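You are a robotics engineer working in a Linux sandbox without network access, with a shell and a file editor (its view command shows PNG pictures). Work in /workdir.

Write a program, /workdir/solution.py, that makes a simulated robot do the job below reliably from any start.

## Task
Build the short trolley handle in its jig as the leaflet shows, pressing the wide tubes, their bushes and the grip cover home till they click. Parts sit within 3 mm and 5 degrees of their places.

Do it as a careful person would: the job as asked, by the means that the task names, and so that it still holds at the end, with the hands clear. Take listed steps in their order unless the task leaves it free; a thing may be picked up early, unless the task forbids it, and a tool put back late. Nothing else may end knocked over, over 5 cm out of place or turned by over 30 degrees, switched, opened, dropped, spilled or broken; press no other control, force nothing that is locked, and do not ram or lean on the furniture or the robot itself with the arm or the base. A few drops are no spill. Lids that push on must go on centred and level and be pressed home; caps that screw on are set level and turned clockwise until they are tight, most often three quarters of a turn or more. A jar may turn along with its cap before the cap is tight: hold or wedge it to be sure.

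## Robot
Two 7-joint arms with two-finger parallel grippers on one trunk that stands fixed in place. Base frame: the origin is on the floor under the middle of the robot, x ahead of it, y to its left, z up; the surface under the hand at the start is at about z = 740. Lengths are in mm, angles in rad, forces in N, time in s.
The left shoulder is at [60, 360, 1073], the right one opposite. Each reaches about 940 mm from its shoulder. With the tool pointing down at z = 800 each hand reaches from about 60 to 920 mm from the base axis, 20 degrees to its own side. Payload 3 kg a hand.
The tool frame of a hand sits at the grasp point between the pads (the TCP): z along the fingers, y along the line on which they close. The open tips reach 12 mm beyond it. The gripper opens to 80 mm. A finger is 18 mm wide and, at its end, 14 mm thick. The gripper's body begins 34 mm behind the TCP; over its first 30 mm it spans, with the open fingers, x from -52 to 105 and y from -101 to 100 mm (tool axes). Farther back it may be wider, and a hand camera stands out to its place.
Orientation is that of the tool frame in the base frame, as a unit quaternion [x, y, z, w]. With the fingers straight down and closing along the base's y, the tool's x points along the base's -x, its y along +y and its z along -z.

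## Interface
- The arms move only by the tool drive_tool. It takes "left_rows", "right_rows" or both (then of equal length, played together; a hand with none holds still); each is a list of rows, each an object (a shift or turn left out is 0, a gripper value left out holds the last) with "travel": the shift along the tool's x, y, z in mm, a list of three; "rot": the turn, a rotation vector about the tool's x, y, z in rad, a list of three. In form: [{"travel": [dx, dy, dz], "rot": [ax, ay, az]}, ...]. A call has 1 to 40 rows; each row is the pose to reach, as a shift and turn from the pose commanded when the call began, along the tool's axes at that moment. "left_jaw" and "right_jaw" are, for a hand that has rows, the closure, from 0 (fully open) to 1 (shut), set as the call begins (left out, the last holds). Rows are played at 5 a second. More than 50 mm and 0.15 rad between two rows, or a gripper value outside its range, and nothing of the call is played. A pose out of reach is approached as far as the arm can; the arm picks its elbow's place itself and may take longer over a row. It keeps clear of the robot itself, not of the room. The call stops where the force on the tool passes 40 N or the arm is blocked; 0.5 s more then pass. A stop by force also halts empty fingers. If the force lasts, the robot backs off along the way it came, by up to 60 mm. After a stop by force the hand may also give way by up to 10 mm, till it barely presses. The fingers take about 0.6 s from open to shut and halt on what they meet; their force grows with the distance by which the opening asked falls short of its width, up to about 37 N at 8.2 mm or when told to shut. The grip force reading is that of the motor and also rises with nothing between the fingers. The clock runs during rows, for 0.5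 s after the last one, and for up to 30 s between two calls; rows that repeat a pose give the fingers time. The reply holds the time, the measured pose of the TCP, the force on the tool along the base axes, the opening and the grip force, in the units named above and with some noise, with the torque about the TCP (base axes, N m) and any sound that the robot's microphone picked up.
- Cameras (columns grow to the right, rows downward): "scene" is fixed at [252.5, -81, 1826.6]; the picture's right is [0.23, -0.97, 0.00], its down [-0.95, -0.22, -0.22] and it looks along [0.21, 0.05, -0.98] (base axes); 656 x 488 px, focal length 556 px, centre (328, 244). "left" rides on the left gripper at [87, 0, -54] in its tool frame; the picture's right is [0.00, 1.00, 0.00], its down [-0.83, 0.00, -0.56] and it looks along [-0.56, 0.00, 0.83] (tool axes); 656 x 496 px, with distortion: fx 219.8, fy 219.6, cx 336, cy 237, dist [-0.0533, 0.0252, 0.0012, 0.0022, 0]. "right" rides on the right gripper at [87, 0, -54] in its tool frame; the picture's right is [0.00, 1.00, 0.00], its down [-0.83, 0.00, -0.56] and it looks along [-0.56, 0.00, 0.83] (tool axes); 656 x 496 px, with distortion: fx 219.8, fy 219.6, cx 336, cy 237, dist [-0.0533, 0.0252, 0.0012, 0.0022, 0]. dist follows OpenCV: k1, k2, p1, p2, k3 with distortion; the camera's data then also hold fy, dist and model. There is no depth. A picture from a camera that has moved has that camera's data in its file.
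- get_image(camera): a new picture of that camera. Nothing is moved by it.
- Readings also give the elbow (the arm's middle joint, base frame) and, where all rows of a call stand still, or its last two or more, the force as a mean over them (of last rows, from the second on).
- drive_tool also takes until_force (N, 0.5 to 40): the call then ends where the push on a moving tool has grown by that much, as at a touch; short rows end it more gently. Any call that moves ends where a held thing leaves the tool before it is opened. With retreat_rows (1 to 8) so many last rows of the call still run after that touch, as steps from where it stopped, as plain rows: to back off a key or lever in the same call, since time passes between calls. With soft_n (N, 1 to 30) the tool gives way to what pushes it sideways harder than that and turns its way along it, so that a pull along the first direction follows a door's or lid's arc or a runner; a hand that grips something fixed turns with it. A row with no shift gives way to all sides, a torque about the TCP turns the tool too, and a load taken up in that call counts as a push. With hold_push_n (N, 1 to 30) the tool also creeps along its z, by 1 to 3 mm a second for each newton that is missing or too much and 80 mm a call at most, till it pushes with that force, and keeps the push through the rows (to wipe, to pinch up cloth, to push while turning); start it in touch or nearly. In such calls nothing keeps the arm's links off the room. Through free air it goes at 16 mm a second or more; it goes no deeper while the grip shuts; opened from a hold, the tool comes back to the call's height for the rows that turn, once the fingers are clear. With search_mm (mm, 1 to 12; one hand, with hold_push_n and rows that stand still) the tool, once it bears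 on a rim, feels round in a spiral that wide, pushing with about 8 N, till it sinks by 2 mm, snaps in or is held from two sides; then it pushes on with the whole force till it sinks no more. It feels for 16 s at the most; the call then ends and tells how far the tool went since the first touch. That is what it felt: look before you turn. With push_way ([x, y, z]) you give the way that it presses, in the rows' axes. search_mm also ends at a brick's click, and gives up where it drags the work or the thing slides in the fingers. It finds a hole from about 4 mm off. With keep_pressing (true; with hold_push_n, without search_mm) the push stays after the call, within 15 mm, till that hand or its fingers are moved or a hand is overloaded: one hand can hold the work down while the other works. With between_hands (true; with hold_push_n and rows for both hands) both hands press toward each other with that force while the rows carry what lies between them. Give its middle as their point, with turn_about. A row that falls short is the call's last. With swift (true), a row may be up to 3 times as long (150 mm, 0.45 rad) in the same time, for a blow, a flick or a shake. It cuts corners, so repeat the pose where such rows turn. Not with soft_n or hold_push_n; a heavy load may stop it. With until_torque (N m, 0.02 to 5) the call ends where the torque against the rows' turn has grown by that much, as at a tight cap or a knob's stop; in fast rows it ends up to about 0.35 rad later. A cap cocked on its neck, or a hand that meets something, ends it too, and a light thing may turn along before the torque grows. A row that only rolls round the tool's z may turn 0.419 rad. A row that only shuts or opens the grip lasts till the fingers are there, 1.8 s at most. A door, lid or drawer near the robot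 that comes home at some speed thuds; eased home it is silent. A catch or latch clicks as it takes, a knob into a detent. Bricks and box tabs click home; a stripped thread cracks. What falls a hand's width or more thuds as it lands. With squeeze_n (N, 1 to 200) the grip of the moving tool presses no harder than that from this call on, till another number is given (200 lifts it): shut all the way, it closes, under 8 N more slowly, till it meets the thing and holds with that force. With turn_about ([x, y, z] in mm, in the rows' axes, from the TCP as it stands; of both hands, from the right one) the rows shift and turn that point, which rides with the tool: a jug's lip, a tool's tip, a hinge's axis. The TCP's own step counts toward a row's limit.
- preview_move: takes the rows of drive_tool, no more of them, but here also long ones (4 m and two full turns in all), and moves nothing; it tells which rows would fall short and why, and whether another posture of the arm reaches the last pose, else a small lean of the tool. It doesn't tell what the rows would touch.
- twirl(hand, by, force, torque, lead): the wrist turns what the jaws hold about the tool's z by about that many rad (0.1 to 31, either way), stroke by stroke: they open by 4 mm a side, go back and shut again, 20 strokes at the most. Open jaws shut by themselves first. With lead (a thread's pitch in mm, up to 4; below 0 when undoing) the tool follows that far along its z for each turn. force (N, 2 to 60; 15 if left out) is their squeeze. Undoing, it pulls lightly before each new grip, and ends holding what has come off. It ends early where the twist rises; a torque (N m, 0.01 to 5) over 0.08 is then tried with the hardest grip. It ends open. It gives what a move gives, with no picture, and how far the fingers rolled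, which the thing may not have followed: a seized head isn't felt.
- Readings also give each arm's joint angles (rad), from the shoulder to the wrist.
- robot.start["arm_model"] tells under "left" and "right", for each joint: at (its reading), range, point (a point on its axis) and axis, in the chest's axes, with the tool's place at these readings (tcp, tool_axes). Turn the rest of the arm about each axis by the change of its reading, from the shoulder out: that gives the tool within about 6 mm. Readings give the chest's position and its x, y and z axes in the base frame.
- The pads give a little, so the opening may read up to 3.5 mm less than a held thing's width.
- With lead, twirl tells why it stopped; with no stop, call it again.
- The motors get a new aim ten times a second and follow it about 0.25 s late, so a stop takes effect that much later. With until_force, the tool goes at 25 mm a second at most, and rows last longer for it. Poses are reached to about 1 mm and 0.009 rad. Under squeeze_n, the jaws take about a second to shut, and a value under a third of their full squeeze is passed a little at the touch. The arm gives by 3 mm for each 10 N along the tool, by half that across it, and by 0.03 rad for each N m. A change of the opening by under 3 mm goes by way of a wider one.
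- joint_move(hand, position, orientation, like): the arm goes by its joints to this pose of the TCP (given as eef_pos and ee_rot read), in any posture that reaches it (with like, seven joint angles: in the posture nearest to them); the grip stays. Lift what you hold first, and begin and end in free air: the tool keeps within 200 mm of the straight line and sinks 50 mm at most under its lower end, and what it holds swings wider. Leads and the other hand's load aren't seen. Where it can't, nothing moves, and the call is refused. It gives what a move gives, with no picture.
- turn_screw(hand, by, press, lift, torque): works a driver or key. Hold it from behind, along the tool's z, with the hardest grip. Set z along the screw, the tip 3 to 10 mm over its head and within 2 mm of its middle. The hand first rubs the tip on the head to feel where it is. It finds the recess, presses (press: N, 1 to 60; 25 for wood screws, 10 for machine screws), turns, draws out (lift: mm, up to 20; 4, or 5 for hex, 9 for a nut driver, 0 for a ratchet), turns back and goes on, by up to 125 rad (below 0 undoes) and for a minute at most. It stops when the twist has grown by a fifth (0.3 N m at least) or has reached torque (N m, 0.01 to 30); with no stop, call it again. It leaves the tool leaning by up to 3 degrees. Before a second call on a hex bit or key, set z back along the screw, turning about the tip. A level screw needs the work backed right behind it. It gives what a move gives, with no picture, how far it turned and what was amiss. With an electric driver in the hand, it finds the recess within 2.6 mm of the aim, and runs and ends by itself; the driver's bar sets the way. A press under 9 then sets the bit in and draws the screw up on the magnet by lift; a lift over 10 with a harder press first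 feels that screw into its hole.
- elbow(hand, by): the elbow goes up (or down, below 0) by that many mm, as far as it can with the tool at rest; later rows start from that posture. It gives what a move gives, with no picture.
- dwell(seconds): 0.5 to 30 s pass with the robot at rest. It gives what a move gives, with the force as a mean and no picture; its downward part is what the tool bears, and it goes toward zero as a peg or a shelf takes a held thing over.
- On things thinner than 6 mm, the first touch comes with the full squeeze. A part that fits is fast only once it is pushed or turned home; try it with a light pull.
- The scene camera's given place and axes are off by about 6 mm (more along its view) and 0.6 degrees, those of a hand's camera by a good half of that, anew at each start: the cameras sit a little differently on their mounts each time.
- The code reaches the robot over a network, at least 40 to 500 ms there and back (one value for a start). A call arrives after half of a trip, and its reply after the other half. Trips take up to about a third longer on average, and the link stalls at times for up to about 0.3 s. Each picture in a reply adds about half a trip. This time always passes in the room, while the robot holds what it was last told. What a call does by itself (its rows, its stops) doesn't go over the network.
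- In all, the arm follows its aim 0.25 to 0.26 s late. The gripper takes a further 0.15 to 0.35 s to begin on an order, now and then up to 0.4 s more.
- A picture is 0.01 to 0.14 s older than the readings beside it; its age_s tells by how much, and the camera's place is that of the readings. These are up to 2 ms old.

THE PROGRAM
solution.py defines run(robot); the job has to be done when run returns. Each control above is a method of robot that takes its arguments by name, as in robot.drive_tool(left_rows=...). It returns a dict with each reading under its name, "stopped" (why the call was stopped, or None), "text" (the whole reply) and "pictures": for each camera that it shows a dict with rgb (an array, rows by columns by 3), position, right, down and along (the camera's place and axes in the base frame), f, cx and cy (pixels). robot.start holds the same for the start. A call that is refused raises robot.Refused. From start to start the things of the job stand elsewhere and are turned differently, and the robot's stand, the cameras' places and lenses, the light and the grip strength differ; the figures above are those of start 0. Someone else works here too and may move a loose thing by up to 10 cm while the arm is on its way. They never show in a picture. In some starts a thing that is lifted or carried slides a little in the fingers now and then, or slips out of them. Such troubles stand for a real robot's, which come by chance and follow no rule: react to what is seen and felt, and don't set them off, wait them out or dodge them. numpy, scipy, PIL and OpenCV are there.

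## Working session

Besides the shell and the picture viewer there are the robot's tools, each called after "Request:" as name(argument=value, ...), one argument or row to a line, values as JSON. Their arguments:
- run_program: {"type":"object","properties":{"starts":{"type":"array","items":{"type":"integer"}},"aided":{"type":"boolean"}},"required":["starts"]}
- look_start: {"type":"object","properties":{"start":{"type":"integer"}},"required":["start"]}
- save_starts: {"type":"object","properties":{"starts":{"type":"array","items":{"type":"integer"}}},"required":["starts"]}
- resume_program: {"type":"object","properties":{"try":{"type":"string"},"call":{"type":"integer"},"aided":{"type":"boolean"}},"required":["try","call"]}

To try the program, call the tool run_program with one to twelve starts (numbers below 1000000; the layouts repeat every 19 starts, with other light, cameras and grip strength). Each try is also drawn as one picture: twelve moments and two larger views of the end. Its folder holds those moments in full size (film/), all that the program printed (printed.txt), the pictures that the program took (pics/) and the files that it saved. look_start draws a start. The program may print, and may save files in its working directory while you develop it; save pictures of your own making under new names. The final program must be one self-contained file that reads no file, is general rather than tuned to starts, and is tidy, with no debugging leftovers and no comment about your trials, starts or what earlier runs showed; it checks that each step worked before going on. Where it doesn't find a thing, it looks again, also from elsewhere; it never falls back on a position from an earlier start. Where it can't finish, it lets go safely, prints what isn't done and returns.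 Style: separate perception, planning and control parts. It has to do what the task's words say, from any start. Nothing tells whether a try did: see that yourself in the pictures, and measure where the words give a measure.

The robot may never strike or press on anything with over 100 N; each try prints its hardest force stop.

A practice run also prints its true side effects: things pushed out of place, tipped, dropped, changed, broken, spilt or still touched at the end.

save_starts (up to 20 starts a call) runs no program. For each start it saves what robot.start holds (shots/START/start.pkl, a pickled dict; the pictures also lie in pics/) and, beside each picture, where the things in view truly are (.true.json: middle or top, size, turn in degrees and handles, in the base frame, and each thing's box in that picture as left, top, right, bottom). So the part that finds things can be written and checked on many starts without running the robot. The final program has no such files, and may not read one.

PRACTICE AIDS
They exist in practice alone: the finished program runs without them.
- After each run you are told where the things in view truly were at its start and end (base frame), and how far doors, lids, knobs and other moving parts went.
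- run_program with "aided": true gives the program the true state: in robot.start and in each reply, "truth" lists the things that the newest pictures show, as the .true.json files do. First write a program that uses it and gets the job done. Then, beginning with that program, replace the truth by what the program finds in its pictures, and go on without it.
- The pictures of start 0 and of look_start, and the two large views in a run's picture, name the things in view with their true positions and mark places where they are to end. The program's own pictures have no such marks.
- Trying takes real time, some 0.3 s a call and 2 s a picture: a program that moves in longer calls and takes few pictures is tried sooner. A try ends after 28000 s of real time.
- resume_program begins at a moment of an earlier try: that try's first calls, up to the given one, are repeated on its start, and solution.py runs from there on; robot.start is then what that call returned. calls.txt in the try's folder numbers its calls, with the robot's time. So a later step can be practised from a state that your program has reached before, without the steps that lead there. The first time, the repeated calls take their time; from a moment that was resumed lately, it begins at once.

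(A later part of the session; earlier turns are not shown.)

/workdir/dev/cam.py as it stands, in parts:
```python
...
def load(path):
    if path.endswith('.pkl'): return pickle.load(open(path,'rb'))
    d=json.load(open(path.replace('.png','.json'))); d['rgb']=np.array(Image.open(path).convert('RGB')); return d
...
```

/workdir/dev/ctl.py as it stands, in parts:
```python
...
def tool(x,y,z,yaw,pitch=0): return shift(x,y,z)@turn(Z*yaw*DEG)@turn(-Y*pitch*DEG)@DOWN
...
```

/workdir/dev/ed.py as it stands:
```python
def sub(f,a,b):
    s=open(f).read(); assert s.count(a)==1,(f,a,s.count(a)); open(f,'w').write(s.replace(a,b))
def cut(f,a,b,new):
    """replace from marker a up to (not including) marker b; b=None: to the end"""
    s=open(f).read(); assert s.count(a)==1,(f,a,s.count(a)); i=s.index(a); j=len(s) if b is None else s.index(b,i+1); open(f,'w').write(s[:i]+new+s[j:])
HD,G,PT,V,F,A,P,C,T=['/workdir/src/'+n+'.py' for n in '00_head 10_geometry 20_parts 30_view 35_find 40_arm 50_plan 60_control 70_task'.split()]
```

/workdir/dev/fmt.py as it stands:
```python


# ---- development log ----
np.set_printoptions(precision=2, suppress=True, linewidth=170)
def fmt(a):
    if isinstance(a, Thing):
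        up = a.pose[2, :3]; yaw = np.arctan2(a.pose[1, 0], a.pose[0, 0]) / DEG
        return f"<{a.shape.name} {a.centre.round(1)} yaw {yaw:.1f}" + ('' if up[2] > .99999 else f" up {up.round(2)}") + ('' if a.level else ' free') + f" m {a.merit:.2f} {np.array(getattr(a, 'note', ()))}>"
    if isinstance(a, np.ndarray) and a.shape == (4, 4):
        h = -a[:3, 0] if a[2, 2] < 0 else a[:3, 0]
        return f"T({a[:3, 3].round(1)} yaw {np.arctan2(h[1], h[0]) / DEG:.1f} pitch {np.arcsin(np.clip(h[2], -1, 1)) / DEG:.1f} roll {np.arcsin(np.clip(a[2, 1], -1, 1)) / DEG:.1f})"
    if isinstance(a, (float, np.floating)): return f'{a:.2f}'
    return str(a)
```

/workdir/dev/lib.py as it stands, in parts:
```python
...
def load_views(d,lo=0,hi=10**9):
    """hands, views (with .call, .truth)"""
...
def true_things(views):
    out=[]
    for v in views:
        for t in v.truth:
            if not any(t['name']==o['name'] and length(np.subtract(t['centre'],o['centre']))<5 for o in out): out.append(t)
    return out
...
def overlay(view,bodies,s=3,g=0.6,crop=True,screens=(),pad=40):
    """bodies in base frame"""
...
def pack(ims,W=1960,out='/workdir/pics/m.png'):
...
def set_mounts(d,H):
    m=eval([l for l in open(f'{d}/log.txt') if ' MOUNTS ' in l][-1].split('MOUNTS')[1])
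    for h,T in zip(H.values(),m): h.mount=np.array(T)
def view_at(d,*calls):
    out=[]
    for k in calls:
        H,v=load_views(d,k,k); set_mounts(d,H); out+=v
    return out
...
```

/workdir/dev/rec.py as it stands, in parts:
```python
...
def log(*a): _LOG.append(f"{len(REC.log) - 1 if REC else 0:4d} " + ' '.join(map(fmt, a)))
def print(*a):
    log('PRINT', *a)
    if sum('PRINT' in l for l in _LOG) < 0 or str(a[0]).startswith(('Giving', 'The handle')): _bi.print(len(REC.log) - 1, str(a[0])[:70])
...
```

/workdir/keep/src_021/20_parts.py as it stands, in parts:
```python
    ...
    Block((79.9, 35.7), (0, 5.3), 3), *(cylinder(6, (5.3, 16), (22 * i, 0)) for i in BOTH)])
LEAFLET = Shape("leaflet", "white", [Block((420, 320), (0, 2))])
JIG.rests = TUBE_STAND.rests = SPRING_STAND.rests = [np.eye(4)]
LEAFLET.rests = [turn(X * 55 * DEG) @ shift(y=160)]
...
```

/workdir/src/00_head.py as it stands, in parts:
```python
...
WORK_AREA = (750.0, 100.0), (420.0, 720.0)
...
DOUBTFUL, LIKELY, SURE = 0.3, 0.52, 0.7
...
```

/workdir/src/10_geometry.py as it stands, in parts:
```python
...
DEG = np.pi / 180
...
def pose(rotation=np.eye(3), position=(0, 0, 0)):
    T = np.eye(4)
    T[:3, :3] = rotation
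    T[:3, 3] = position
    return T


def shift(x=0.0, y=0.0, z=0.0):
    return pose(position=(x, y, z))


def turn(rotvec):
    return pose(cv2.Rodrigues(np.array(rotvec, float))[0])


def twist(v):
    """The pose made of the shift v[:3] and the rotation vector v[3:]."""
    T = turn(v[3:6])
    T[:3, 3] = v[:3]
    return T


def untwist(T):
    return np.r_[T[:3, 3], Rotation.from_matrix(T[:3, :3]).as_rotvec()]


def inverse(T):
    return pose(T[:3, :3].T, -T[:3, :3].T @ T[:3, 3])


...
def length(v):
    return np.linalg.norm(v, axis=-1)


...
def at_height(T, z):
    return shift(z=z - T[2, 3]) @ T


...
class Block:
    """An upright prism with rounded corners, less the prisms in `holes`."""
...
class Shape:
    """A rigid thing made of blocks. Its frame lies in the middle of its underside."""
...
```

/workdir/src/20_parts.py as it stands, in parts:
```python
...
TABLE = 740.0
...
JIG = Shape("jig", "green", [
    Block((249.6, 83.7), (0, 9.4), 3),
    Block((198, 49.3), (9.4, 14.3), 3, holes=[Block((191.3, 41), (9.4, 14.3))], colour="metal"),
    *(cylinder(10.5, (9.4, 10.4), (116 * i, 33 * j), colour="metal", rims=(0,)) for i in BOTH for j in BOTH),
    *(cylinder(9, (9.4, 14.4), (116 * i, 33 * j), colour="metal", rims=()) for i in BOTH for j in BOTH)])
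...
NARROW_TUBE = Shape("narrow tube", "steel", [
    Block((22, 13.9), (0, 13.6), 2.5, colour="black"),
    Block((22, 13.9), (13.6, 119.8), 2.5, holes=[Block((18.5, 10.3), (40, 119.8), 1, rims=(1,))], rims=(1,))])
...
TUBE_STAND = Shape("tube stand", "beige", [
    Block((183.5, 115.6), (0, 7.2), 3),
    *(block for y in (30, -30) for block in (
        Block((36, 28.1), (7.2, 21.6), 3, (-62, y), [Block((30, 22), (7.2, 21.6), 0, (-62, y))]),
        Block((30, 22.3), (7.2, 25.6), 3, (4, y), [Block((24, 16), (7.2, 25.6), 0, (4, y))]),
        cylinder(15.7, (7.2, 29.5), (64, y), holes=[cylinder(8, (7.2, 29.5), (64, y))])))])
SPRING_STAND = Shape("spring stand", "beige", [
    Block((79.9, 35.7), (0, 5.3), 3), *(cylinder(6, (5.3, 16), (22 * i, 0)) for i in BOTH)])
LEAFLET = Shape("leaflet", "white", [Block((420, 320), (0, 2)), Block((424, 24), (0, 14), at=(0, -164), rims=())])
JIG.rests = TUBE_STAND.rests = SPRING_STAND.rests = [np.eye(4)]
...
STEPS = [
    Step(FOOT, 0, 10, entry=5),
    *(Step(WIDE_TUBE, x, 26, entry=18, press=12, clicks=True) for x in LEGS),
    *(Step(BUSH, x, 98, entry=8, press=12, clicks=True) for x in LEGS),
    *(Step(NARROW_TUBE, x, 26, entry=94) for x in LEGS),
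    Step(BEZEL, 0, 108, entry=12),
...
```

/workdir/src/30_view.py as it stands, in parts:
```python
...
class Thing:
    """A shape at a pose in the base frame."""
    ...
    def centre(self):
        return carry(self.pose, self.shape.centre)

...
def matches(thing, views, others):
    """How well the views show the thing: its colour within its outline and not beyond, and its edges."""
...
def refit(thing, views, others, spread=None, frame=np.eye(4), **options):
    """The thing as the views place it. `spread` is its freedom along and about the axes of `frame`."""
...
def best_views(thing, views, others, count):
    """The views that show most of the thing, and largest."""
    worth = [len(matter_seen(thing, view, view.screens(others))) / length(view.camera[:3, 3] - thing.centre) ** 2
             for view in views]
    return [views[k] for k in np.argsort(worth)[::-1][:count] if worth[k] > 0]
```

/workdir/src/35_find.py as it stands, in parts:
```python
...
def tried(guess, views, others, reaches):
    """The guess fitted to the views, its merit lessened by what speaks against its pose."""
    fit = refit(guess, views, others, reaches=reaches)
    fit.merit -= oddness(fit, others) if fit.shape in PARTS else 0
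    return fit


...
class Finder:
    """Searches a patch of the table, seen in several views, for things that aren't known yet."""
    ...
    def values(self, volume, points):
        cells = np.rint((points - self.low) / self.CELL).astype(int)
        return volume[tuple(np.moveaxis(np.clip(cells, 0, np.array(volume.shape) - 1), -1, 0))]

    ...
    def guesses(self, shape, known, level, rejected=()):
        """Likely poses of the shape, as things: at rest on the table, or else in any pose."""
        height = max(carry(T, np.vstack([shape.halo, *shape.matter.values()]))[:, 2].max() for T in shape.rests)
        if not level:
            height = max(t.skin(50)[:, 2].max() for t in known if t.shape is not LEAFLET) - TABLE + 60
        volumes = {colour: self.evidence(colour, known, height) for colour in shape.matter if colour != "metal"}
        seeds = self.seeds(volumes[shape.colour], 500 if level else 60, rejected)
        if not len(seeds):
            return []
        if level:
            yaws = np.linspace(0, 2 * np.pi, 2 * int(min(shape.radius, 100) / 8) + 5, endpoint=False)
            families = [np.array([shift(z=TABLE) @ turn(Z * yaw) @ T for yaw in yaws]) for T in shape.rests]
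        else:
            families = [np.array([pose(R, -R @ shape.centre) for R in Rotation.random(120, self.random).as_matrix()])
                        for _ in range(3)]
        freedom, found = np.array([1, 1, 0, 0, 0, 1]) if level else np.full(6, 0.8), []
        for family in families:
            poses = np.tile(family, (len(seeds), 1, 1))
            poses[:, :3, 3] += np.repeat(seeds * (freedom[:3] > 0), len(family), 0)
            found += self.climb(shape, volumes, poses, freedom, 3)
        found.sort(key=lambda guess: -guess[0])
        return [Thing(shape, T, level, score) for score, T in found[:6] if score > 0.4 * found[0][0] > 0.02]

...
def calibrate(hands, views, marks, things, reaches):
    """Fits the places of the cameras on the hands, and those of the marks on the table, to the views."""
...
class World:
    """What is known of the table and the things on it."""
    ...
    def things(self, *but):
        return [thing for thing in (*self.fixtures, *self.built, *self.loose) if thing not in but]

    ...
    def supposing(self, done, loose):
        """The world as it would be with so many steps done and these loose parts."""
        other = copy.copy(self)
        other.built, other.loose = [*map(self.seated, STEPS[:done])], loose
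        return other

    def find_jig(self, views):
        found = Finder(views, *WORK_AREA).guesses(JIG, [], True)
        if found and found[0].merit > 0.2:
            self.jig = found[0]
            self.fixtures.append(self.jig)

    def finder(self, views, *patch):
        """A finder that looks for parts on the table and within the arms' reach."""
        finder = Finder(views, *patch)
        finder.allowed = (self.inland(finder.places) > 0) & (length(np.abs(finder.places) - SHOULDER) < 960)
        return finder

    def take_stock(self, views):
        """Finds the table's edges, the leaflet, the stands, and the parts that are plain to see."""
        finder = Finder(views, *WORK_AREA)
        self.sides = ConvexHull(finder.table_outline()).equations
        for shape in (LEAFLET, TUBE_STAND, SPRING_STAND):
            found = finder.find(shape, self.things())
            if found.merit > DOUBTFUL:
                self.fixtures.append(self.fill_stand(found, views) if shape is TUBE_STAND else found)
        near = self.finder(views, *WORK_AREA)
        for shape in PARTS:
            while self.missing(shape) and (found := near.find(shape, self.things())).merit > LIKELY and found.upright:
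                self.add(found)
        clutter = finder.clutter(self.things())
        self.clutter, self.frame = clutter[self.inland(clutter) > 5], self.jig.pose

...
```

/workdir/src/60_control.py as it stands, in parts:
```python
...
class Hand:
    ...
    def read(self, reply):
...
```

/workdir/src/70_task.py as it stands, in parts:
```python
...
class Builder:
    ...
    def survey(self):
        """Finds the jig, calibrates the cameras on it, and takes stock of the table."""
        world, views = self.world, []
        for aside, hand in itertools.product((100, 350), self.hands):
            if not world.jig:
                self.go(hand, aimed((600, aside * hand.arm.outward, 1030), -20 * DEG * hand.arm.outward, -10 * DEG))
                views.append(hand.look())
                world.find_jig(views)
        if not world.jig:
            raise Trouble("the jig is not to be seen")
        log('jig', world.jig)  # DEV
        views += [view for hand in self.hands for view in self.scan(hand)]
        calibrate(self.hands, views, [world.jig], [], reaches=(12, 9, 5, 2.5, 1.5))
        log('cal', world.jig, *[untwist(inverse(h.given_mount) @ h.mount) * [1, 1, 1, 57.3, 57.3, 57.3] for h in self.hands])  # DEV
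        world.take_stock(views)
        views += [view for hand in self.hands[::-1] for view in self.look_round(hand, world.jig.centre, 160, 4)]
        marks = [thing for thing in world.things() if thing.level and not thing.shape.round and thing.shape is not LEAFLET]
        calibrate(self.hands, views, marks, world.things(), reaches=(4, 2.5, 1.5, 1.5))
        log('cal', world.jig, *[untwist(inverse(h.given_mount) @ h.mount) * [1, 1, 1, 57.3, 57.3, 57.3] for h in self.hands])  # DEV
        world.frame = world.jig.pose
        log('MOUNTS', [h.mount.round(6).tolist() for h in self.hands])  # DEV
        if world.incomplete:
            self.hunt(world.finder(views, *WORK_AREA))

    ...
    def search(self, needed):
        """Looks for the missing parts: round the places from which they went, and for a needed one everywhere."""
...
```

View /workdir/pics/m.png

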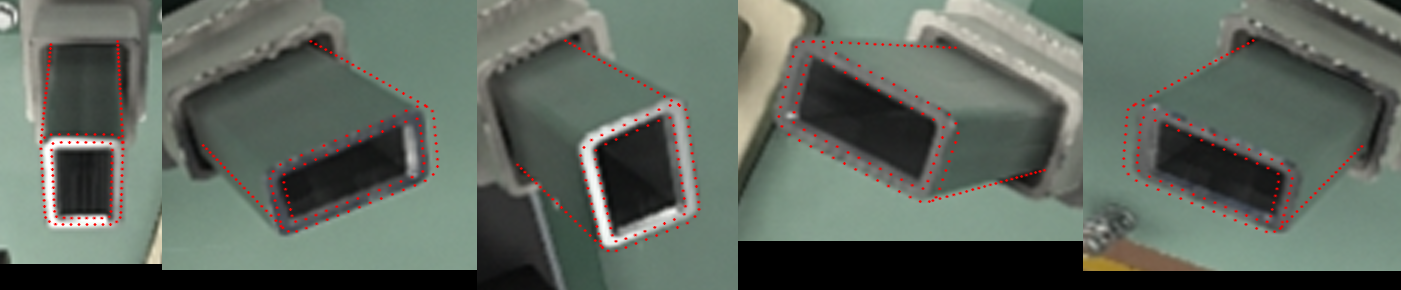

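```bash
cd /workdir; ls -d runs/*/ | wc -l; for d in runs/01[5-9]* runs/02*; do [ -f $d/log.txt ] && echo -n "$(basename $d) "; done; echo; df -h . | tail -1; cat > /tmp/c.py <<'E'
import glob,re,numpy as np
np.set_printoptions(precision=2,suppress=True,linewidth=200)
for d in sorted(glob.glob('runs/01[7-9]*')+glob.glob('runs/02*')):
    try: L=[l for l in open(d+'/log.txt') if ' cal <' in l]
    except: continue
    if len(L)<2: continue
    A=[np.concatenate([np.array(x.split(),float) for x in re.findall(r'\[([-\d\. e]+)\]',l)]) for l in L]
    j=[l for l in open(d+'/log.txt') if ' jig <' in l][0]; J=np.array(re.search(r'\[(.*?)\]',j)[1].split(),float)
    e=A[0]-A[1]; print(d[5:],(J-A[1][:3])[:2],e[:2],np.abs(e[3:6]).max().round(1),np.abs(e[6:9]).max().round(2),np.abs(e[9:12]).max().round(1),np.abs(e[12:]).max().round(2), A[1][[5,11]])
E
python /tmp/c.py
```

```text
64
017_start0 017_start1 017_start2 017_start3 018_start0 018_start2 018_start5 018_start6 019_start0 019_start1 019_start11 019_start14 019_start16 019_start4 019_start6 019_start7 020_start1 020_start10 020_start12 020_start3 020_start8 021_start11 021_start13 021_start15 021_start17 021_start18 021_start9 022_start11 022_start17 022_start23 022_start25 022_start4 022_start6 
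/dev/vda        252G  6.9G   75G   9% /
017_start0 [ 2.2 -0.7] [-0.7  0.3] 1.9 0.19 1.6 0.29 [4.07 0.52]
017_start1 [3.1 7. ] [-0.2 -0.1] 1.3 0.16 0.8 0.08 [-0.21  1.36]
017_start2 [8.9 1.7] [-0.3  0.2] 1.4 0.2 1.9 0.26 [-2.01  5.72]
017_start3 [-2.1 -0.9] [-0.6 -0.4] 1.6 0.12 1.0 0.25 [ 3.25 10.64]
018_start0 [1.2 1.7] [-0.5  0.1] 2.8 0.37 1.5 0.15 [ 4.42 -0.19]
018_start2 [6.3 1.4] [ 0.5 -0.8] 1.5 0.19 1.1 0.07 [-2.89  5.14]
018_start5 [ 5.5 -1.8] [-0.3  0.8] 1.4 0.16 3.7 0.45 [-0.75 -1.8 ]
018_start6 [10.3  0.6] [-0.1  0.2] 2.0 0.27 1.2 0.16 [-9.31  7.64]
019_start0 [1.8 3. ] [-0.3 -0.1] 1.5 0.2 2.3 0.25 [ 4.49 -0.04]
019_start1 [-3.6  1.7] [-0.5 -0.7] 0.8 0.08 2.3 0.28 [-0.04  0.76]
019_start11 [3.1 5.9] [-0.2 -0.2] 0.9 0.12 0.6 0.11 [5.89 3.86]
019_start14 [-0.1 -0.4] [ 0.  -0.6] 0.6 0.05 1.8 0.2 [ 1.7  -3.63]
019_start16 [ 9.  -5.3] [ 0.1 -0.3] 1.5 0.24 1.3 0.16 [6.11 7.59]
019_start4 [2.5 4.7] [ 0.  -0.4] 2.5 0.28 0.9 0.1 [-6.03  2.47]
019_start6 [10.9  6. ] [-0.3 -0.3] 1.6 0.23 1.7 0.15 [-9.65  7.41]
019_start7 [7.5 0.7] [ 0.3 -0.2] 2.0 0.26 2.2 0.27 [-7.32 -2.26]
020_start1 [4.6 7.4] [-0.1 -0.3] 0.8 0.14 2.2 0.28 [-0.43  0.62]
020_start10 [-1.9  5.2] [0.3 0. ] 1.8 0.23 0.8 0.13 [2.72 5.51]
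020_start12 [8.  2.2] [-0.1 -0.2] 2.3 0.27 0.8 0.21 [-2.55 -1.8 ]
020_start3 [ 1.7 -1.6] [ 0.3 -0.2] 0.6 0.12 1.1 0.13 [ 2.53 10.36]
020_start8 [ 4.7 -1.8] [ 0.1 -0.2] 1.9 0.18 1.2 0.24 [-6.25  0.73]
021_start11 [ 4.4 -1.7] [-0.3 -0.5] 2.5 0.32 0.5 0.1 [5.85 3.85]
021_start13 [5.3 0.1] [-0.2 -0.4] 1.6 0.07 0.9 0.07 [-5.53  0.58]
021_start15 [-0.3 -1. ] [ 0.2 -0.3] 2.7 0.27 2.9 0.31 [-3.17 -2.33]
021_start17 [ 5. -3.] [-0.2  0.2] 1.4 0.2 2.4 0.33 [4.97 1.61]
021_start18 [ 4.5 -0.2] [ 0.1 -0.3] 1.9 0.27 1.8 0.2 [-6.16 -4.1 ]
021_start9 [2.7 6.9] [ 0.1 -0.2] 1.9 0.14 2.6 0.4 [-5.76 -3.6 ]
022_start11 [3.6 9. ] [-0.1 -0.7] 1.0 0.16 0.7 0.09 [5.91 3.97]
022_start17 [ 4.5 -2.7] [-0.2 -0.2] 1.7 0.25 3.1 0.37 [5.16 2.1 ]
022_start23 [-0.4  3.1] [ 0.  -0.7] 1.2 0.2 1.0 0.09 [2.44 2.45]
022_start25 [2.4 2.2] [-0.3 -0.2] 1.0 0.14 1.5 0.15 [-9.36  2.21]
022_start4 [1.6 0.1] [ 0.1 -0.3] 2.7 0.34 1.1 0.16 [-5.9   2.49]
022_start6 [12.6  7.9] [0.1 0.2] 0.6 0.13 7.6 1.18 [-9.42  7.55]
```

```bash
cd /workdir; cat > dev/t15.py <<'E'
"""first calibration from perturbed mounts"""
exec(open('/workdir/dev/lib.py').read())
cv2.setNumThreads(1)
rng=np.random.default_rng(1)
for d in sys.argv[1:]:
    k=int([l for l in open(f'{d}/log.txt') if ' cal <' in l][0].split()[0])
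    H,views=load_views(d,0,k); hands=list(H.values()); set_mounts(d,H); true=[h.mount for h in hands]; out=[]
    for trial in range(3):
        given=[h.given_mount if trial==0 else T@twist(rng.normal(size=6)*[4,4,9,.008,.008,.008]) for h,T in zip(hands,true)]
        def reset():
            for h,T in zip(hands,given): h.mount=T
        res=''
        for way in 'AB':
            t0=time.time(); reset(); W=World(); W.find_jig(views[:1])
            if not W.jig: W.find_jig(views[:2])
            if way=='B':
                W.jig.pose=refit(W.jig,views,[],[15,15,0,0,0,0.1],reaches=(14,10,7)).pose
            calibrate(hands,views,[W.jig],[],reaches=(12,9,5,2.5,1.5))
            e=max(length(untwist(inverse(T)@h.mount)[:3]) for h,T in zip(hands,true))
            res+=f' {way}{e:.1f}'
        out.append(res)
    print(d[5:],*out,'%.0fs'%(time.time()-t0),sep=' |',flush=True)
E
(python dev/t15.py runs/022_start{6,4,11,17,23,25} runs/021_start{9,13} > /tmp/a.txt &  python dev/t15.py runs/019_start{6,16,7,1,0} runs/020_start{3,8,12} > /tmp/b.txt; wait); cat /tmp/a.txt /tmp/b.txt
```

```text
022_start6 | A7.8 B1.4 | A1.4 B1.4 | A1.3 B1.3 |2s
022_start4 | A3.2 B3.2 | A2.5 B2.5 | A3.2 B3.2 |2s
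022_start11 | A1.5 B1.5 | A2.4 B2.2 | A14.7 B1.0 |2s
022_start17 | A3.1 B3.1 | A3.6 B3.6 | A2.8 B2.9 |2s
022_start23 | A1.3 B1.3 | A1.2 B1.2 | A1.5 B1.2 |2s
022_start25 | A1.8 B1.6 | A1.8 B1.8 | A7.8 B1.9 |2s
021_start9 | A3.2 B3.1 | A4.3 B4.3 | A2.3 B2.3 |2s
021_start13 | A1.7 B1.7 | A1.9 B1.9 | A3.2 B3.2 |2s
019_start6 | A2.0 B2.0 | A1.9 B1.9 | A2.2 B2.2 |2s
019_start16 | A2.1 B1.9 | A4.9 B13.3 | A9.1 B2.9 |2s
019_start7 | A3.1 B3.1 | A5.0 B5.0 | A2.2 B2.2 |2s
019_start1 | A2.5 B2.5 | A1.9 B1.9 | A2.3 B2.3 |2s
019_start0 | A2.6 B2.6 | A2.0 B2.0 | A2.8 B2.8 |1s
020_start3 | A1.1 B1.1 | A2.2 B1.3 | A1.1 B1.1 |2s
020_start8 | A1.9 B1.9 | A2.9 B2.9 | A1.8 B1.8 |2s
020_start12 | A2.8 B2.8 | A2.8 B2.8 | A4.0 B4.0 |2s
```

```bash
cd /workdir; python - <<'E'
s=open('dev/t15.py').read()
s=s.replace("for way in 'AB':","for way in 'BCD':").replace("if way=='B':","if way in 'BD':").replace("range(3)","range(1,5)").replace("[4,4,9,.008,.008,.008]","[5,5,11,.01,.01,.01]")
s=s.replace("            calibrate(hands,views,[W.jig],[],reaches=(12,9,5,2.5,1.5))","""            if way in 'CD': calibrate(hands,views,[W.jig],[],reaches=(24,16,10,6))
            calibrate(hands,views,[W.jig],[],reaches=(12,9,5,2.5,1.5))""")
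open('dev/t15.py','w').write(s)
E
(python dev/t15.py runs/022_start{6,4,11,17,23,25} runs/021_start{9,13} > /tmp/a.txt &  python dev/t15.py runs/019_start{6,16,7,1,0} runs/020_start{3,8,12} > /tmp/b.txt; wait); cat /tmp/a.txt /tmp/b.txt
```

```text
022_start6 | B1.5 C1.3 D1.3 | B1.3 C1.2 D1.2 | B3.6 C1.3 D1.3 | B1.4 C1.2 D1.2 |3s
022_start4 | B3.1 C3.3 D3.3 | B2.9 C3.3 D3.3 | B3.5 C3.4 D3.4 | B3.2 C3.3 D3.3 |2s
022_start11 | B2.0 C1.4 D1.4 | B1.8 C1.5 D1.5 | B1.9 C1.2 D1.2 | B21.9 C13.7 D1.4 |2s
022_start17 | B4.5 C3.3 D3.3 | B2.6 C2.5 D2.5 | B3.3 C2.9 D2.9 | B3.5 C2.8 D2.8 |2s
022_start23 | B2.4 C1.3 D1.3 | B1.7 C1.3 D1.3 | B1.5 C1.3 D1.3 | B1.4 C1.3 D1.3 |2s
022_start25 | B3.2 C2.2 D2.2 | B2.4 C2.0 D2.0 | B22.0 C2.1 D2.1 | B1.5 C1.8 D1.8 |2s
021_start9 | B2.3 C2.8 D2.8 | B3.7 C3.0 D3.1 | B12.1 C3.0 D3.0 | B4.7 C3.6 D3.6 |2s
021_start13 | B2.5 C1.8 D1.8 | B1.5 C1.8 D1.8 | B2.1 C1.8 D1.8 | B2.3 C1.8 D1.8 |2s
019_start6 | B1.9 C2.2 D2.3 | B2.2 C2.3 D2.3 | B4.3 C1.7 D1.7 | B1.6 C2.2 D2.2 |3s
019_start16 | B2.2 C2.5 D2.5 | B3.1 C2.6 D2.6 | B1.9 C2.4 D2.4 | B2.1 C2.4 D2.4 |2s
019_start7 | B3.5 C3.1 D3.1 | B3.8 C3.2 D3.2 | B1.9 C2.8 D2.8 | B2.4 C3.0 D3.0 |2s
019_start1 | B3.5 C2.6 D2.6 | B2.4 C2.4 D2.4 | B2.6 C2.5 D2.5 | B1.9 C2.4 D2.4 |2s
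019_start0 | B4.1 C2.8 D2.8 | B2.6 C3.0 D3.0 | B3.3 C3.0 D3.0 | B2.6 C2.7 D2.7 |1s
020_start3 | B4.2 C1.8 D1.8 | B1.9 C1.5 D1.5 | B12.0 C1.5 D1.5 | B1.1 C1.6 D1.6 |2s
020_start8 | B1.9 C2.1 D2.1 | B2.2 C2.3 D2.3 | B2.6 C2.4 D2.4 | B2.3 C2.3 D2.3 |2s
020_start12 | B3.7 C3.0 D3.0 | B2.3 C2.8 D2.8 | B3.1 C2.9 D2.9 | B2.4 C2.8 D2.8 |2s
```

```bash
cd /workdir; python - <<'E'
exec(open('dev/ed.py').read())
sub(PT,'''LEAFLET = Shape("leaflet", "white", [Block((420, 320), (0, 2)), Block((424, 24), (0, 14), at=(0, -164), rims=())])''',
'''LEAFLET = Shape("leaflet", "white", [Block((420, 320), (0, 2))])
LEAFLET_ROOM = Shape("room for the leaflet", "white", [Block((430, 340), (0, 7))])''')
sub(T,'''        calibrate(self.hands, views, [world.jig], [], reaches=(12, 9, 5, 2.5, 1.5))
''','''        world.jig.pose = refit(world.jig, views, [], [15, 15, 0, 0, 0, 0.1], reaches=(14, 10, 7)).pose
        for reaches in ((24, 16, 10, 6), (12, 9, 5, 2.5, 1.5)):
            calibrate(self.hands, views, [world.jig], [], reaches)
''')
E
cat >> dev/lib.py <<'E'
def cal_calls(d): return [int(l.split()[0]) for l in open(f'{d}/log.txt') if ' cal <' in l]
def first_cal(d):
    H,views=load_views(d,0,cal_calls(d)[0]); W=World()
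    for k in (1,2,3,4):
        if not W.jig: W.find_jig(views[:k])
    W.jig.pose=refit(W.jig,views,[],[15,15,0,0,0,0.1],reaches=(14,10,7)).pose
    for reaches in ((24,16,10,6),(12,9,5,2.5,1.5)): calibrate(list(H.values()),views,[W.jig],[],reaches)
    return H,views,W
E
cat > /tmp/l.py <<'E'
exec(open('/workdir/dev/lib.py').read())
cv2.setNumThreads(1)
for d in sys.argv[1:]:
    H,views,W=first_cal(d)
    tt=[t for t in true_things(views) if 'leaf' in t['name']]
    F=Finder(views,*WORK_AREA); out=[]
    for t in F.guesses(LEAFLET,W.things(),True)[:2]:
        f=tried(t,best_views(t,views,W.things(),4),W.things(),(5,2.5))
        yaw=lambda t: np.degrees(np.arctan2(t.pose[1,0],t.pose[0,0]))
        ref=np.array(tt[0]['centre'][:2]) if tt else 0
        out.append(f"{t.merit:.2f} {(t.centre[:2]-ref).round()} {yaw(t):.0f} -> {f.merit:.2f} {(f.centre[:2]-ref).round()} {yaw(f):.0f}")
    print(d[5:],tt and tt[0]['yaw'],*out,sep=' | ',flush=True)
E
D=(runs/019* runs/020_start{1,3,8,10,12} runs/021* runs/022* runs/018_start{2,5}); (python /tmp/l.py ${D[@]:0:14} > /tmp/a.txt &  python /tmp/l.py ${D[@]:14} > /tmp/b.txt; wait); cat /tmp/a.txt /tmp/b.txt
```

```text
019_start0 | -83.0 | 0.77 [-4. -1.] -82 -> 0.48 [-3. -4.] -83 | 0.44 [86. 89.] -47 -> 0.18 [85. 89.] -47
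019_start1 | -103.0 | 0.76 [-3.  3.] -103 -> 0.52 [-3.  2.] -103
019_start11 | -80.0 | 0.76 [-4.  1.] -80 -> 0.55 [-2.  1.] -80 | 0.45 [-164.  -23.] 97 -> 0.27 [-164.  -26.] 97
019_start14 | -86.0 | 0.76 [-3.  2.] -86 -> 0.51 [-3.  1.] -86
019_start16 | -105.0 | 0.71 [-3.  4.] -104 -> 0.55 [-3. -0.] -105 | 0.45 [-167.   39.] 77 -> 0.32 [-170.   40.] 78
019_start4 | -89.0 | 0.76 [-4.  0.] -88 -> 0.46 [-2. -3.] -88 | 0.45 [108.  -8.] -95 -> 0.22 [107.  -1.] -95
019_start6 | -87.0 | 0.74 [-4. -1.] -87 -> 0.50 [-3.  0.] -87 | 0.43 [115. -13.] -95 -> 0.25 [110. -13.] -94
019_start7 | -87.0 | 0.76 [-4. -0.] -87 -> 0.46 [-2.  2.] -87
020_start1 | -103.0 | 0.76 [-3.  2.] -103 -> 0.57 [-2.  0.] -103 | 0.44 [105. -28.] -103 -> 0.24 [103. -25.] -103
020_start3 | -92.0 | 0.77 [-4.  2.] -92 -> 0.45 [-4.  4.] -92 | 0.43 [116.  35.] -1 -> 0.31 [114.  29.] -2
020_start8 | -88.0 | 0.77 [-2. -1.] -88 -> 0.42 [-4.  2.] -88 | 0.52 [107. 117.] 180 -> 0.30 [110. 120.] -178
020_start10 | -93.0 | 0.75 [-4.  2.] -93 -> 0.48 [-3.  3.] -93 | 0.43 [100.  68.] -59 -> 0.26 [99. 67.] -59
020_start12 | -79.0 | 0.75 [-4. -3.] -79 -> 0.51 [-3. -0.] -79 | 0.44 [-164.  -30.] 99 -> 0.29 [-164.  -30.] 100
021_start11 | -80.0 | 0.76 [-3. -1.] -80 -> 0.54 [-2.  3.] -80 | 0.46 [110.  11.] -84 -> 0.15 [109.  10.] -86
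021_start13 | -75.0 | 0.76 [-4.  1.] -75 -> 0.46 [-4. -1.] -75
021_start15 | -95.0 | 0.76 [-4.  2.] -95 -> 0.54 [-4.  1.] -95 | 0.43 [105. -43.] -112 -> 0.13 [102. -46.] -112
021_start17 | -94.0 | 0.76 [-4.  2.] -94 -> 0.50 [-3.  4.] -94 | 0.45 [109. -11.] -97 -> 0.11 [108. -14.] -97
021_start18 | -84.0 | 0.77 [-4.  2.] -83 -> 0.52 [-4.  3.] -84 | 0.45 [131. -17.] -99 -> 0.15 [133. -17.] -99
021_start9 | -85.0 | 0.76 [-3.  1.] -85 -> 0.50 [-3.  4.] -85 | 0.43 [125. -30.] -95 -> 0.13 [123. -25.] -95
022_start11 | -80.0 | 0.76 [-4.  1.] -80 -> 0.49 [-3.  1.] -80 | 0.46 [108.  15.] -84 -> 0.14 [108.  16.] -86
022_start17 | -94.0 | 0.76 [-3.  1.] -93 -> 0.55 [-3.  3.] -94 | 0.45 [110. -10.] -95 -> 0.12 [108. -13.] -96
022_start23 | -89.0 | 0.75 [-4.  2.] -89 -> 0.45 [-3.  0.] -88 | 0.45 [116. -20.] -98 -> 0.15 [119. -17.] -96
022_start25 | -87.0 | 0.75 [-4. -2.] -87 -> 0.52 [-3.  0.] -87 | 0.43 [116. -13.] -96 -> 0.17 [112. -16.] -95
022_start4 | -89.0 | 0.75 [-3. -1.] -89 -> 0.51 [-3. -4.] -89 | 0.44 [113.  -7.] -97 -> 0.14 [115.  -8.] -98
022_start6 | -87.0 | 0.73 [-4.  1.] -87 -> 0.56 [-2.  1.] -87 | 0.48 [ 80. 127.] -177 -> 0.20 [ 82. 128.] -175
018_start2 | -79.0 | 0.74 [-3. -2.] -78 -> 0.52 [-1. -6.] -79 | 0.42 [129. -99.] -38 -> 0.19 [ 130. -100.] -38
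018_start5 | -99.0 | 0.74 [-3.  3.] -99 -> 0.43 [-4. -1.] -99 | 0.43 [ 106. -106.] 175 -> 0.17 [ 101. -105.] 174
```

```bash
cd /workdir; python - <<'E'
exec(open('dev/ed.py').read())
sub(F,'''        for shape in (LEAFLET, TUBE_STAND, SPRING_STAND):
''','''        self.fixtures += [Thing(LEAFLET_ROOM, guess.pose, False)
                          for guess in finder.guesses(LEAFLET, self.things(), True)[:1] if guess.merit > LIKELY]
        for shape in (TUBE_STAND, SPRING_STAND):
''')
sub(F,"if t.shape is not LEAFLET)","if t.shape is not LEAFLET_ROOM)")
sub(T," and not thing.shape.round and thing.shape is not LEAFLET]"," and not thing.shape.round]")
E
cat >> dev/lib.py <<'E'
def parse_frame(l):
    a=np.array(re.search(r'\[(.*?)\]',l)[1].split(),float); return shift(*a)@turn(Z*float(l.split('yaw')[1].split()[0])*DEG)
def confirms(d):
    """(number of parts built, frame before, calls of the views) for each confirmed step"""
    out=[]; looks=[]; fr=None
    for l in open(f'{d}/log.txt'):
        k=l.split()[0] if l.split() else ''
        if ' cal <' in l: fr=at_height(parse_frame(l),TABLE); jig=fr
        elif ' pressed ' in l: looks=[]
        elif '. look' in l: looks.append(int(k))
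        elif ' frame T' in l: out.append((len(out)+1,jig,fr,list(looks))); fr=parse_frame(l)
    return out
E
cat > dev/t16.py <<'E'
"""confirm statistics: seated part, and the next part while it is still absent"""
exec(open('/workdir/dev/lib.py').read())
cv2.setNumThreads(1)
R=[]
for d in sys.argv[2:]:
    C=confirms(d); want={k for c in C for k in c[3]}
    for n,jig,fr,looks in C:
        H,views=load_views(d,looks[0],looks[-1]); set_mounts(d,H)
        W=World(); W.frame=fr; W.fixtures=[Thing(JIG,jig)]
        for kind,m in (('pos',n),('neg',n+1)):
            if m>len(STEPS): continue
            V_=W.supposing(m,[]); p=V_.built[-1]; o=V_.things(p)
            a=matches(p,views,o); f=refit(p,views,o,[1,1,0,0.008,0.008,0.02],reaches=(3,2,1.5)); b=matches(f,views,o)
            R.append((d,kind,m,p.shape.name,*a,*b,length(f.centre-p.centre)))
pickle.dump(R,open(sys.argv[1],'wb'))
E
time (python dev/t16.py /tmp/a.pkl runs/019_start{0,7,14,16} runs/020_start{1,3,8,10,12} &  python dev/t16.py /tmp/b.pkl runs/021_start{9,13,15,18} runs/022_start{4,6,11,25}; wait)
cat > /tmp/s.py <<'E'
import pickle,numpy as np
np.set_printoptions(precision=2,suppress=True,linewidth=200)
R=pickle.load(open('/tmp/a.pkl','rb'))+pickle.load(open('/tmp/b.pkl','rb'))
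for name in dict.fromkeys(r[3] for r in R):
    for kind in('pos','neg'):
        A=np.array([r[4:] for r in R if r[3]==name and r[1]==kind])
        if len(A): 
            q=(0,.1,.5) if kind=='pos' else (1,.9,.5)
            print(f'{name:14}',kind,len(A),'old',np.quantile(A[:,:2].mean(1),q),'fit',np.quantile(A[:,2:4].mean(1),q),'col',np.quantile(A[:,2],q),'lin',np.quantile(A[:,3],q),A[:,4].max().round(1))
E
python /tmp/s.py
```

```text
foot bracket   pos 17 old [0.66 0.69 0.74] fit [0.73 0.77 0.8 ] col [0.8  0.89 0.93] lin [0.61 0.63 0.67] 0.9
wide tube      pos 34 old [0.42 0.56 0.66] fit [0.47 0.63 0.73] col [0.45 0.72 0.93] lin [0.35 0.42 0.55] 1.2
wide tube      neg 34 old [0.43 0.26 0.09] fit [0.47 0.29 0.11] col [0.58 0.35 0.02] lin [0.35 0.26 0.18] 1.2
guide bush     pos 34 old [0.54 0.59 0.69] fit [0.64 0.71 0.74] col [0.55 0.71 0.78] lin [0.51 0.64 0.73] 1.4
guide bush     neg 34 old [0.15 0.08 0.  ] fit [0.17 0.11 0.  ] col [ 0.03  0.   -0.09] lin [0.36 0.28 0.18] 1.5
narrow tube    pos 34 old [0.21 0.25 0.42] fit [0.21 0.33 0.52] col [-0.12  0.05  0.37] lin [0.51 0.57 0.65] 1.4
narrow tube    neg 34 old [0.17 0.09 0.04] fit [0.16 0.1  0.04] col [ 0.   -0.03 -0.12] lin [0.36 0.35 0.2 ] 1.3
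top bezel      pos 17 old [0.69 0.7  0.76] fit [0.73 0.77 0.81] col [0.79 0.85 0.9 ] lin [0.61 0.68 0.73] 1.1
top bezel      neg 17 old [ 0.02 -0.02 -0.1 ] fit [ 0.04 -0.   -0.07] col [-0.23 -0.25 -0.42] lin [0.33 0.31 0.29] 1.2
grip shell     pos 17 old [0.6  0.63 0.74] fit [0.77 0.77 0.8 ] col [0.92 0.93 0.96] lin [0.58 0.59 0.64] 1.0
grip shell     neg 17 old [ 0.1   0.03 -0.02] fit [ 0.1   0.04 -0.01] col [-0.   -0.09 -0.18] lin [0.21 0.2  0.17] 0.7
return spring  pos 34 old [0.27 0.36 0.45] fit [0.32 0.4  0.51] col [0.32 0.48 0.61] lin [0.24 0.31 0.41] 1.1
return spring  neg 34 old [0.02 0.   0.  ] fit [0.02 0.   0.  ] col [0.02 0.   0.  ] lin [0.02 0.   0.  ] 0.1
push rod       pos 33 old [0.17 0.23 0.32] fit [0.27 0.29 0.37] col [0.12 0.15 0.19] lin [0.32 0.37 0.51] 1.2
push rod       neg 34 old [0.17 0.11 0.04] fit [0.18 0.15 0.04] col [0. 0. 0.] lin [0.36 0.29 0.07] 0.7
button bar     pos 16 old [0.55 0.6  0.68] fit [0.68 0.69 0.74] col [0.61 0.71 0.75] lin [0.6  0.64 0.74] 1.1
button bar     neg 16 old [0.11 0.1  0.02] fit [0.12 0.11 0.07] col [ 0.01 -0.01 -0.13] lin [0.35 0.3  0.24] 1.6
grip cover     pos 16 old [0.54 0.69 0.77] fit [0.79 0.81 0.85] col [0.86 0.87 0.89] lin [0.72 0.74 0.8 ] 1.4
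grip cover     neg 16 old [0.11 0.07 0.05] fit [0.14 0.11 0.05] col [-0.09 -0.14 -0.22] lin [0.42 0.38 0.31] 1.2
real	0m23.579s
user	0m39.501s
sys	0m2.180s
```

```bash
cd /workdir; awk '$1>=272 && $1<=290 || $1>=378 && $1<=388' runs/022_start11/log.txt | grep -v GRIP | cut -c1-190; cat dev/inhand.py | head -30; python dev/inhand.py runs/022_start11 | grep -i narrow
```

```text
 272    . 646s r 1 T([730.5  -8.  921.9] yaw 180.0 pitch -0.2 roll -0.2) e [ 0.3  0.5 -0. ] F [-0.   0.   0.1] w 30.10 {'right_jaw': 0.63}  
 273    . 649s r 15 T([765.  -91.7 899. ] yaw 84.1 pitch 0.4 roll -0.1) e [0.2 0.1 0.4] F [-0.3 -0.2  0.1] w 30.10   
 274    . 650s r 2 T([764.9 -91.3 891.4] yaw 84.2 pitch 0.3 roll -0.2) e [ 0.1  0.5 -0.2] F [ 0.3 -0.5 -0.1] w 30.10 {'until_force': 6}  
 275    . look right
 275 update <narrow tube [764.7 -91.7 807.7] yaw -96.2 free m 0.76 [0.78 0.03 0.77]> moved [ 0.06  0.02 -0.03] last 0.71 [0.75 0.03 0.71]
 276    . 652s r 2 T([764.6 -91.3 885.3] yaw 83.5 pitch 0.2 roll -0.1) e [-0.2  0.5 -0.3] F [-0.3  0.  -0.9] w 30.10   
 277    . 654s r 8 T([764.1 -91.5 858.1] yaw 83.7 pitch 0.3 roll -0.1) e [-0.7  0.3 -0.7] F [-0.1  0.  -0.6] w 30.10 {'until_force': 5}  
 278    . 655s r 2 T([764.3 -91.5 858.8] yaw 83.5 pitch 0.3 roll -0.1) e [-0.5  0.3 -0. ] F [-0.7  0.6 -0.9] w 30.10   
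 279    . 656s r 2 T([765.1 -92.1 859. ] yaw 83.5 pitch 0.3 roll -0.1) e [ 0.3 -0.3  0.2] F [0.2 0.  0.1] w 30.10   
 280    . 657s r 1 T([765.2 -92.  859.2] yaw 83.7 pitch -0.1 roll 0.1) e [ 0.3 -0.1  0.3] F [ 0.1 -0.   0.1] w 13.50 {'right_jaw': 1.0}  
 281    . look right
 282    . 659s r 6 T([765.2 -91.9 883.5] yaw 83.7 pitch -0.1 roll 0.1) e [0.2 0.  0.5] F [ 0.2 -0.2 -0.3] w 12.60 {'until_force': 15}  
 283    . 664s r 18 T([ 635.7  129.6 1029.5] yaw 89.8 pitch 0.2 roll 0.3) e [ 0.2 -0.5  0.5] F [-0.3  0.1 -0.2] w 12.60   
 284    . look right
 284 grasp 0.33  [-0.  0.  0.]
 285    . 667s r 12 T([634.8 130.3 977.8] yaw 89.8 pitch 0.1 roll 0.2) e [-0.7  0.2 -0.4] F [-0.3 -0.4 -0.8] w 12.60 {'until_force': 4}  
 286    . 668s r 2 T([635.1 130.4 975. ] yaw 89.8 pitch 0.2 roll 0.2) e [-0.4  0.3 -0.2] F [-0.2  0.2 -1.1] w 12.60 {'until_force': 4}  
 287    . 674s r 33 T([635.3 130.1 895.8] yaw 89.8 pitch 0.2 roll 0.2) e [-0.  -0.1 21.1] F [ 0.2 -0.7  0.9] w 12.60 {'until_force': 3, 'soft_n': 2} stopped in row 26 (right hand): TOUCH 
 288    . 675s r 10 T([635.5 130.3 895.8] yaw 89.8 pitch 0.2 roll 0.2) e [ 0.2  0.2 21. ] F [0.1 0.4 1.3] w 12.60 {'until_force': 6, 'soft_n': 2} stopped in row 4 (right hand): TOUCHc 
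 289    . 676s r 10 T([635.8 130.8 895.7] yaw 89.8 pitch 0.2 roll 0.1) e [ 0.3  0.5 20.9] F [-0.2  0.   0.8] w 12.60 {'until_force': 10, 'soft_n': 2} stopped in row 4 (right hand): TOUCHc 
 289 probe [0. 0.] height 18.47 at [0.34 0.69] clicks 0
 290    . 680s r 15 T([636.  131.  975.1] yaw 89.8 pitch 0.2 roll 0.2) e [ 0.2  0.2 -0.1] F [-0.6 -0.2 -0.6] w 12.60   
 378    . 904s r 9 T([635.3 130.4 894.5] yaw 89.8 pitch -0.1 roll 0.1) e [ 0.9  0.4 19.4] F [-0.2  0.2  1.9] w 12.60 {'until_force': 10, 'soft_n': 2} stopped in row 4 (right hand): TOUCHc 
 378 probe [-2.47  0.1 ] height 17.27 at [-0.16  0.29] clicks 0
 379    . 908s r 15 T([635.4 130.9 975.6] yaw 90.0 pitch -0.1 roll 0.1) e [0.1 0.5 0.4] F [ 0.  -1.2 -0.4] w 12.60   
 379 PRINT narrow tube: the part does not go in
 379 options 1.90
 379 PLAN right <narrow tube [635.3 130.9 924.3] yaw -90.0 up [ 0. -0.  1.] free m 0.00 []> cost 1.94 w 12.60 28.60 T([635.4 130.9 975.6] yaw 90.0 pitch -0.1 roll 0.1) -> seat T([635.5 130.6
 380    . 913s r 21 T([ 635.2  131.3 1028.3] yaw -29.8 pitch -0.1 roll -0.3) e [-0.2  0.6 -0.7] F [0.3 0.1 0.2] w 12.60   
 381    . 916s r 10 T([ 634.9  131.3 1029.1] yaw -89.7 pitch 0.6 roll -0.1) e [-0.6  0.7  0.1] F [-0.4  0.2  0.2] w 12.60   
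 382    . look right
 382 grasp 0.50 SLID [ 0.2 17.5  0. ]
 382 PRINT narrow tube: the part has slid in the fingers
 382 options 1.70
 382 PLAN right <narrow tube [634.8 130.7 960.3] yaw 90.3 up [-0.01  0.    1.  ] free m 0.00 []> cost 1.73 w 12.60 28.60 T([ 634.9  131.3 1029.1] yaw -89.7 pitch 0.6 roll -0.1) -> seat T([63
 383    . 921s r 20 T([ 635.6  130.9 1046.1] yaw 29.5 pitch -0.2 roll -0.3) e [ 0.2  0.5 -0.4] F [ 0.   0.  -1.3] w 12.60   
 384    . 924s r 10 T([ 634.9  130.8 1046.7] yaw 90.0 pitch -0.0 roll 0.2) e [-0.6  0.6  0.2] F [-0.1  0.3  0. ] w 12.60   
 385    . look right
 385 grasp 0.41  [0.  0.1 0. ]
 386    . 927s r 12 T([635.9 129.8 995.8] yaw 90.1 pitch -0.1 roll 0.1) e [ 0.4 -0.4 -0. ] F [ 0.5 -0.1 -0.7] w 12.60 {'until_force': 4}  
 387    . 928s r 2 T([635.9 129.8 992.9] yaw 90.1 pitch 0.0 roll 0.2) e [ 0.4 -0.4  0.1] F [-0.8 -0.2 -1.4] w 12.60 {'until_force': 4}  
 388    . 935s r 33 T([635.5 130.  894.6] yaw 90.1 pitch 0.0 roll 0.2) e [-0.1 -0.1  2.2] F [-0.6  0.2  0.7] w 12.60 {'until_force': 3, 'soft_n': 2} stopped in row 33 (right hand): TOUCH 
 388 probe [0. 0.] height -0.24 at [ 0.04 -0.21] clicks 0
"""true pose of the held part in the tool frame, per call (aided runs)"""
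exec(open('/workdir/dev/lib.py').read())
for d in sys.argv[1:]:
    rec=load_rec(d); last={}
    print(d)
    for k,(n,kw,r) in enumerate(rec):
        if not isinstance(r,dict) or 'left_eef_pos' not in r or not r.get('truth'): continue
        for s in('left','right'):
            if f'{s}_rows' not in kw: continue
            T=pose(Rotation.from_quat(r[s+'_ee_rot']).as_matrix(),r[s+'_eef_pos'])
            if r[s+'_grasp_force']<10 or r[s+'_grip_width']<2: 
                if s in last: print('  ',last.pop(s)[1],f'..{k}')
                continue
            c=[(length(carry(inverse(T),t['centre'])*[1,3,.6]),t) for t in r['truth'] if t['name'] in SHAPES and (s not in last or t['name']==last[s][2])]
            if not c: continue
            t=min(c,key=lambda c:c[0])[1]; p=carry(inverse(T),t['centre'])
            if s not in last: last[s]=[p,f"{k} {s[0]} {t['name']} {p.round(1)} t{t['tilt']}",t['name']]
            elif length(p-last[s][0])>1.8: last[s][0]=p; last[s][1]+=f" |{k} {p.round(1)} t{t['tilt']}"
   280 r narrow tube [-0.1  0.1 51.2] t0 |282 [ 0.   0.1 69.5] t0 |319 [ 1.9  0.6 69.3] t1 |331 [ 0.1  1.  69.6] t1 ..390
   409 l narrow tube [ 5.4 -0.4 51. ] t0 ..419
```

```bash
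cd /workdir; cat dev/t13.py
```

```text
"""replay measure_grasp on the first look of each grip"""
exec(open('/workdir/dev/lib.py').read())
for d in sys.argv[1:]:
    g=None; out=[]
    for l in open(f'{d}/log.txt'):
        k,_,t=l.strip().partition(' ')
        if t.startswith('GRIP'): m=re.match(r'GRIP (\w+ \w+) (\w+) (.*)',t); g=(int(k),SHAPES[m[1]],np.array(eval(m[3])))
        if t.startswith('grasp') and g:
            v0,v=view_at(d,g[0],int(k)); h=v.hand; h.tool=v.tool; h.load,h.grasp=g[1:]
            lever=np.cross(carry(v0.tool@inverse(g[2]),g[1].balance)-v0.tool[:3,3],-Z)@v0.tool[:3,1]; h.overhang=np.sign(lever)*(abs(lever)>15)
            measure_grasp(h,[v]); x=re.search(r'\[.*',LOG[-1])[0]
            if 'SLID' in LOG[-1] or h.overhang: out.append(f'{k} {g[1].name} {"O" if h.overhang else ""}{x}')
            g=None
    print(d,*out,flush=True)
```

```bash
cd /workdir; cat > /tmp/l.py <<'E'
exec(open('/workdir/dev/lib.py').read())
d='runs/022_start11'
l=[l for l in open(f'{d}/log.txt') if l.startswith(' 281 GRIP')][0]
G=np.array(eval(l.split('right')[1])); ims=[]
for v in view_at(d,281,284,382):
    T=v.tool@inverse(G); out=[]
    for s in range(0,27,2):
        t=Thing(NARROW_TUBE,shift(z=-s)@T,False); out.append(matches(t,[v],[]))
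    print(np.array(out).T)
    ims+=[overlay(v,[(NARROW_TUBE,shift(z=-s)@T)],s=3,g=1,pad=80) for s in (0,18)]
pack(ims)
E
python /tmp/l.py
```

```text
[[0.39 0.25 0.32 0.31 0.29 0.31 0.24 0.22 0.21 0.18 0.15 0.16 0.15 0.12]
 [0.54 0.47 0.46 0.44 0.43 0.45 0.47 0.41 0.43 0.43 0.43 0.44 0.42 0.4 ]]
[[-0.12 -0.15 -0.19 -0.2  -0.24 -0.25 -0.3  -0.32 -0.34 -0.34 -0.39 -0.43 -0.34 -0.34]
 [ 0.39  0.39  0.42  0.43  0.42  0.42  0.43  0.42  0.43  0.49  0.53  0.41  0.4   0.41]]
[[ 0.05  0.05  0.07  0.06  0.04  0.04 -0.01 -0.01 -0.02 -0.01 -0.09 -0.06 -0.03 -0.06]
 [ 0.4   0.45  0.49  0.5   0.55  0.45  0.43  0.46  0.56  0.63  0.58  0.48  0.45  0.45]]
```

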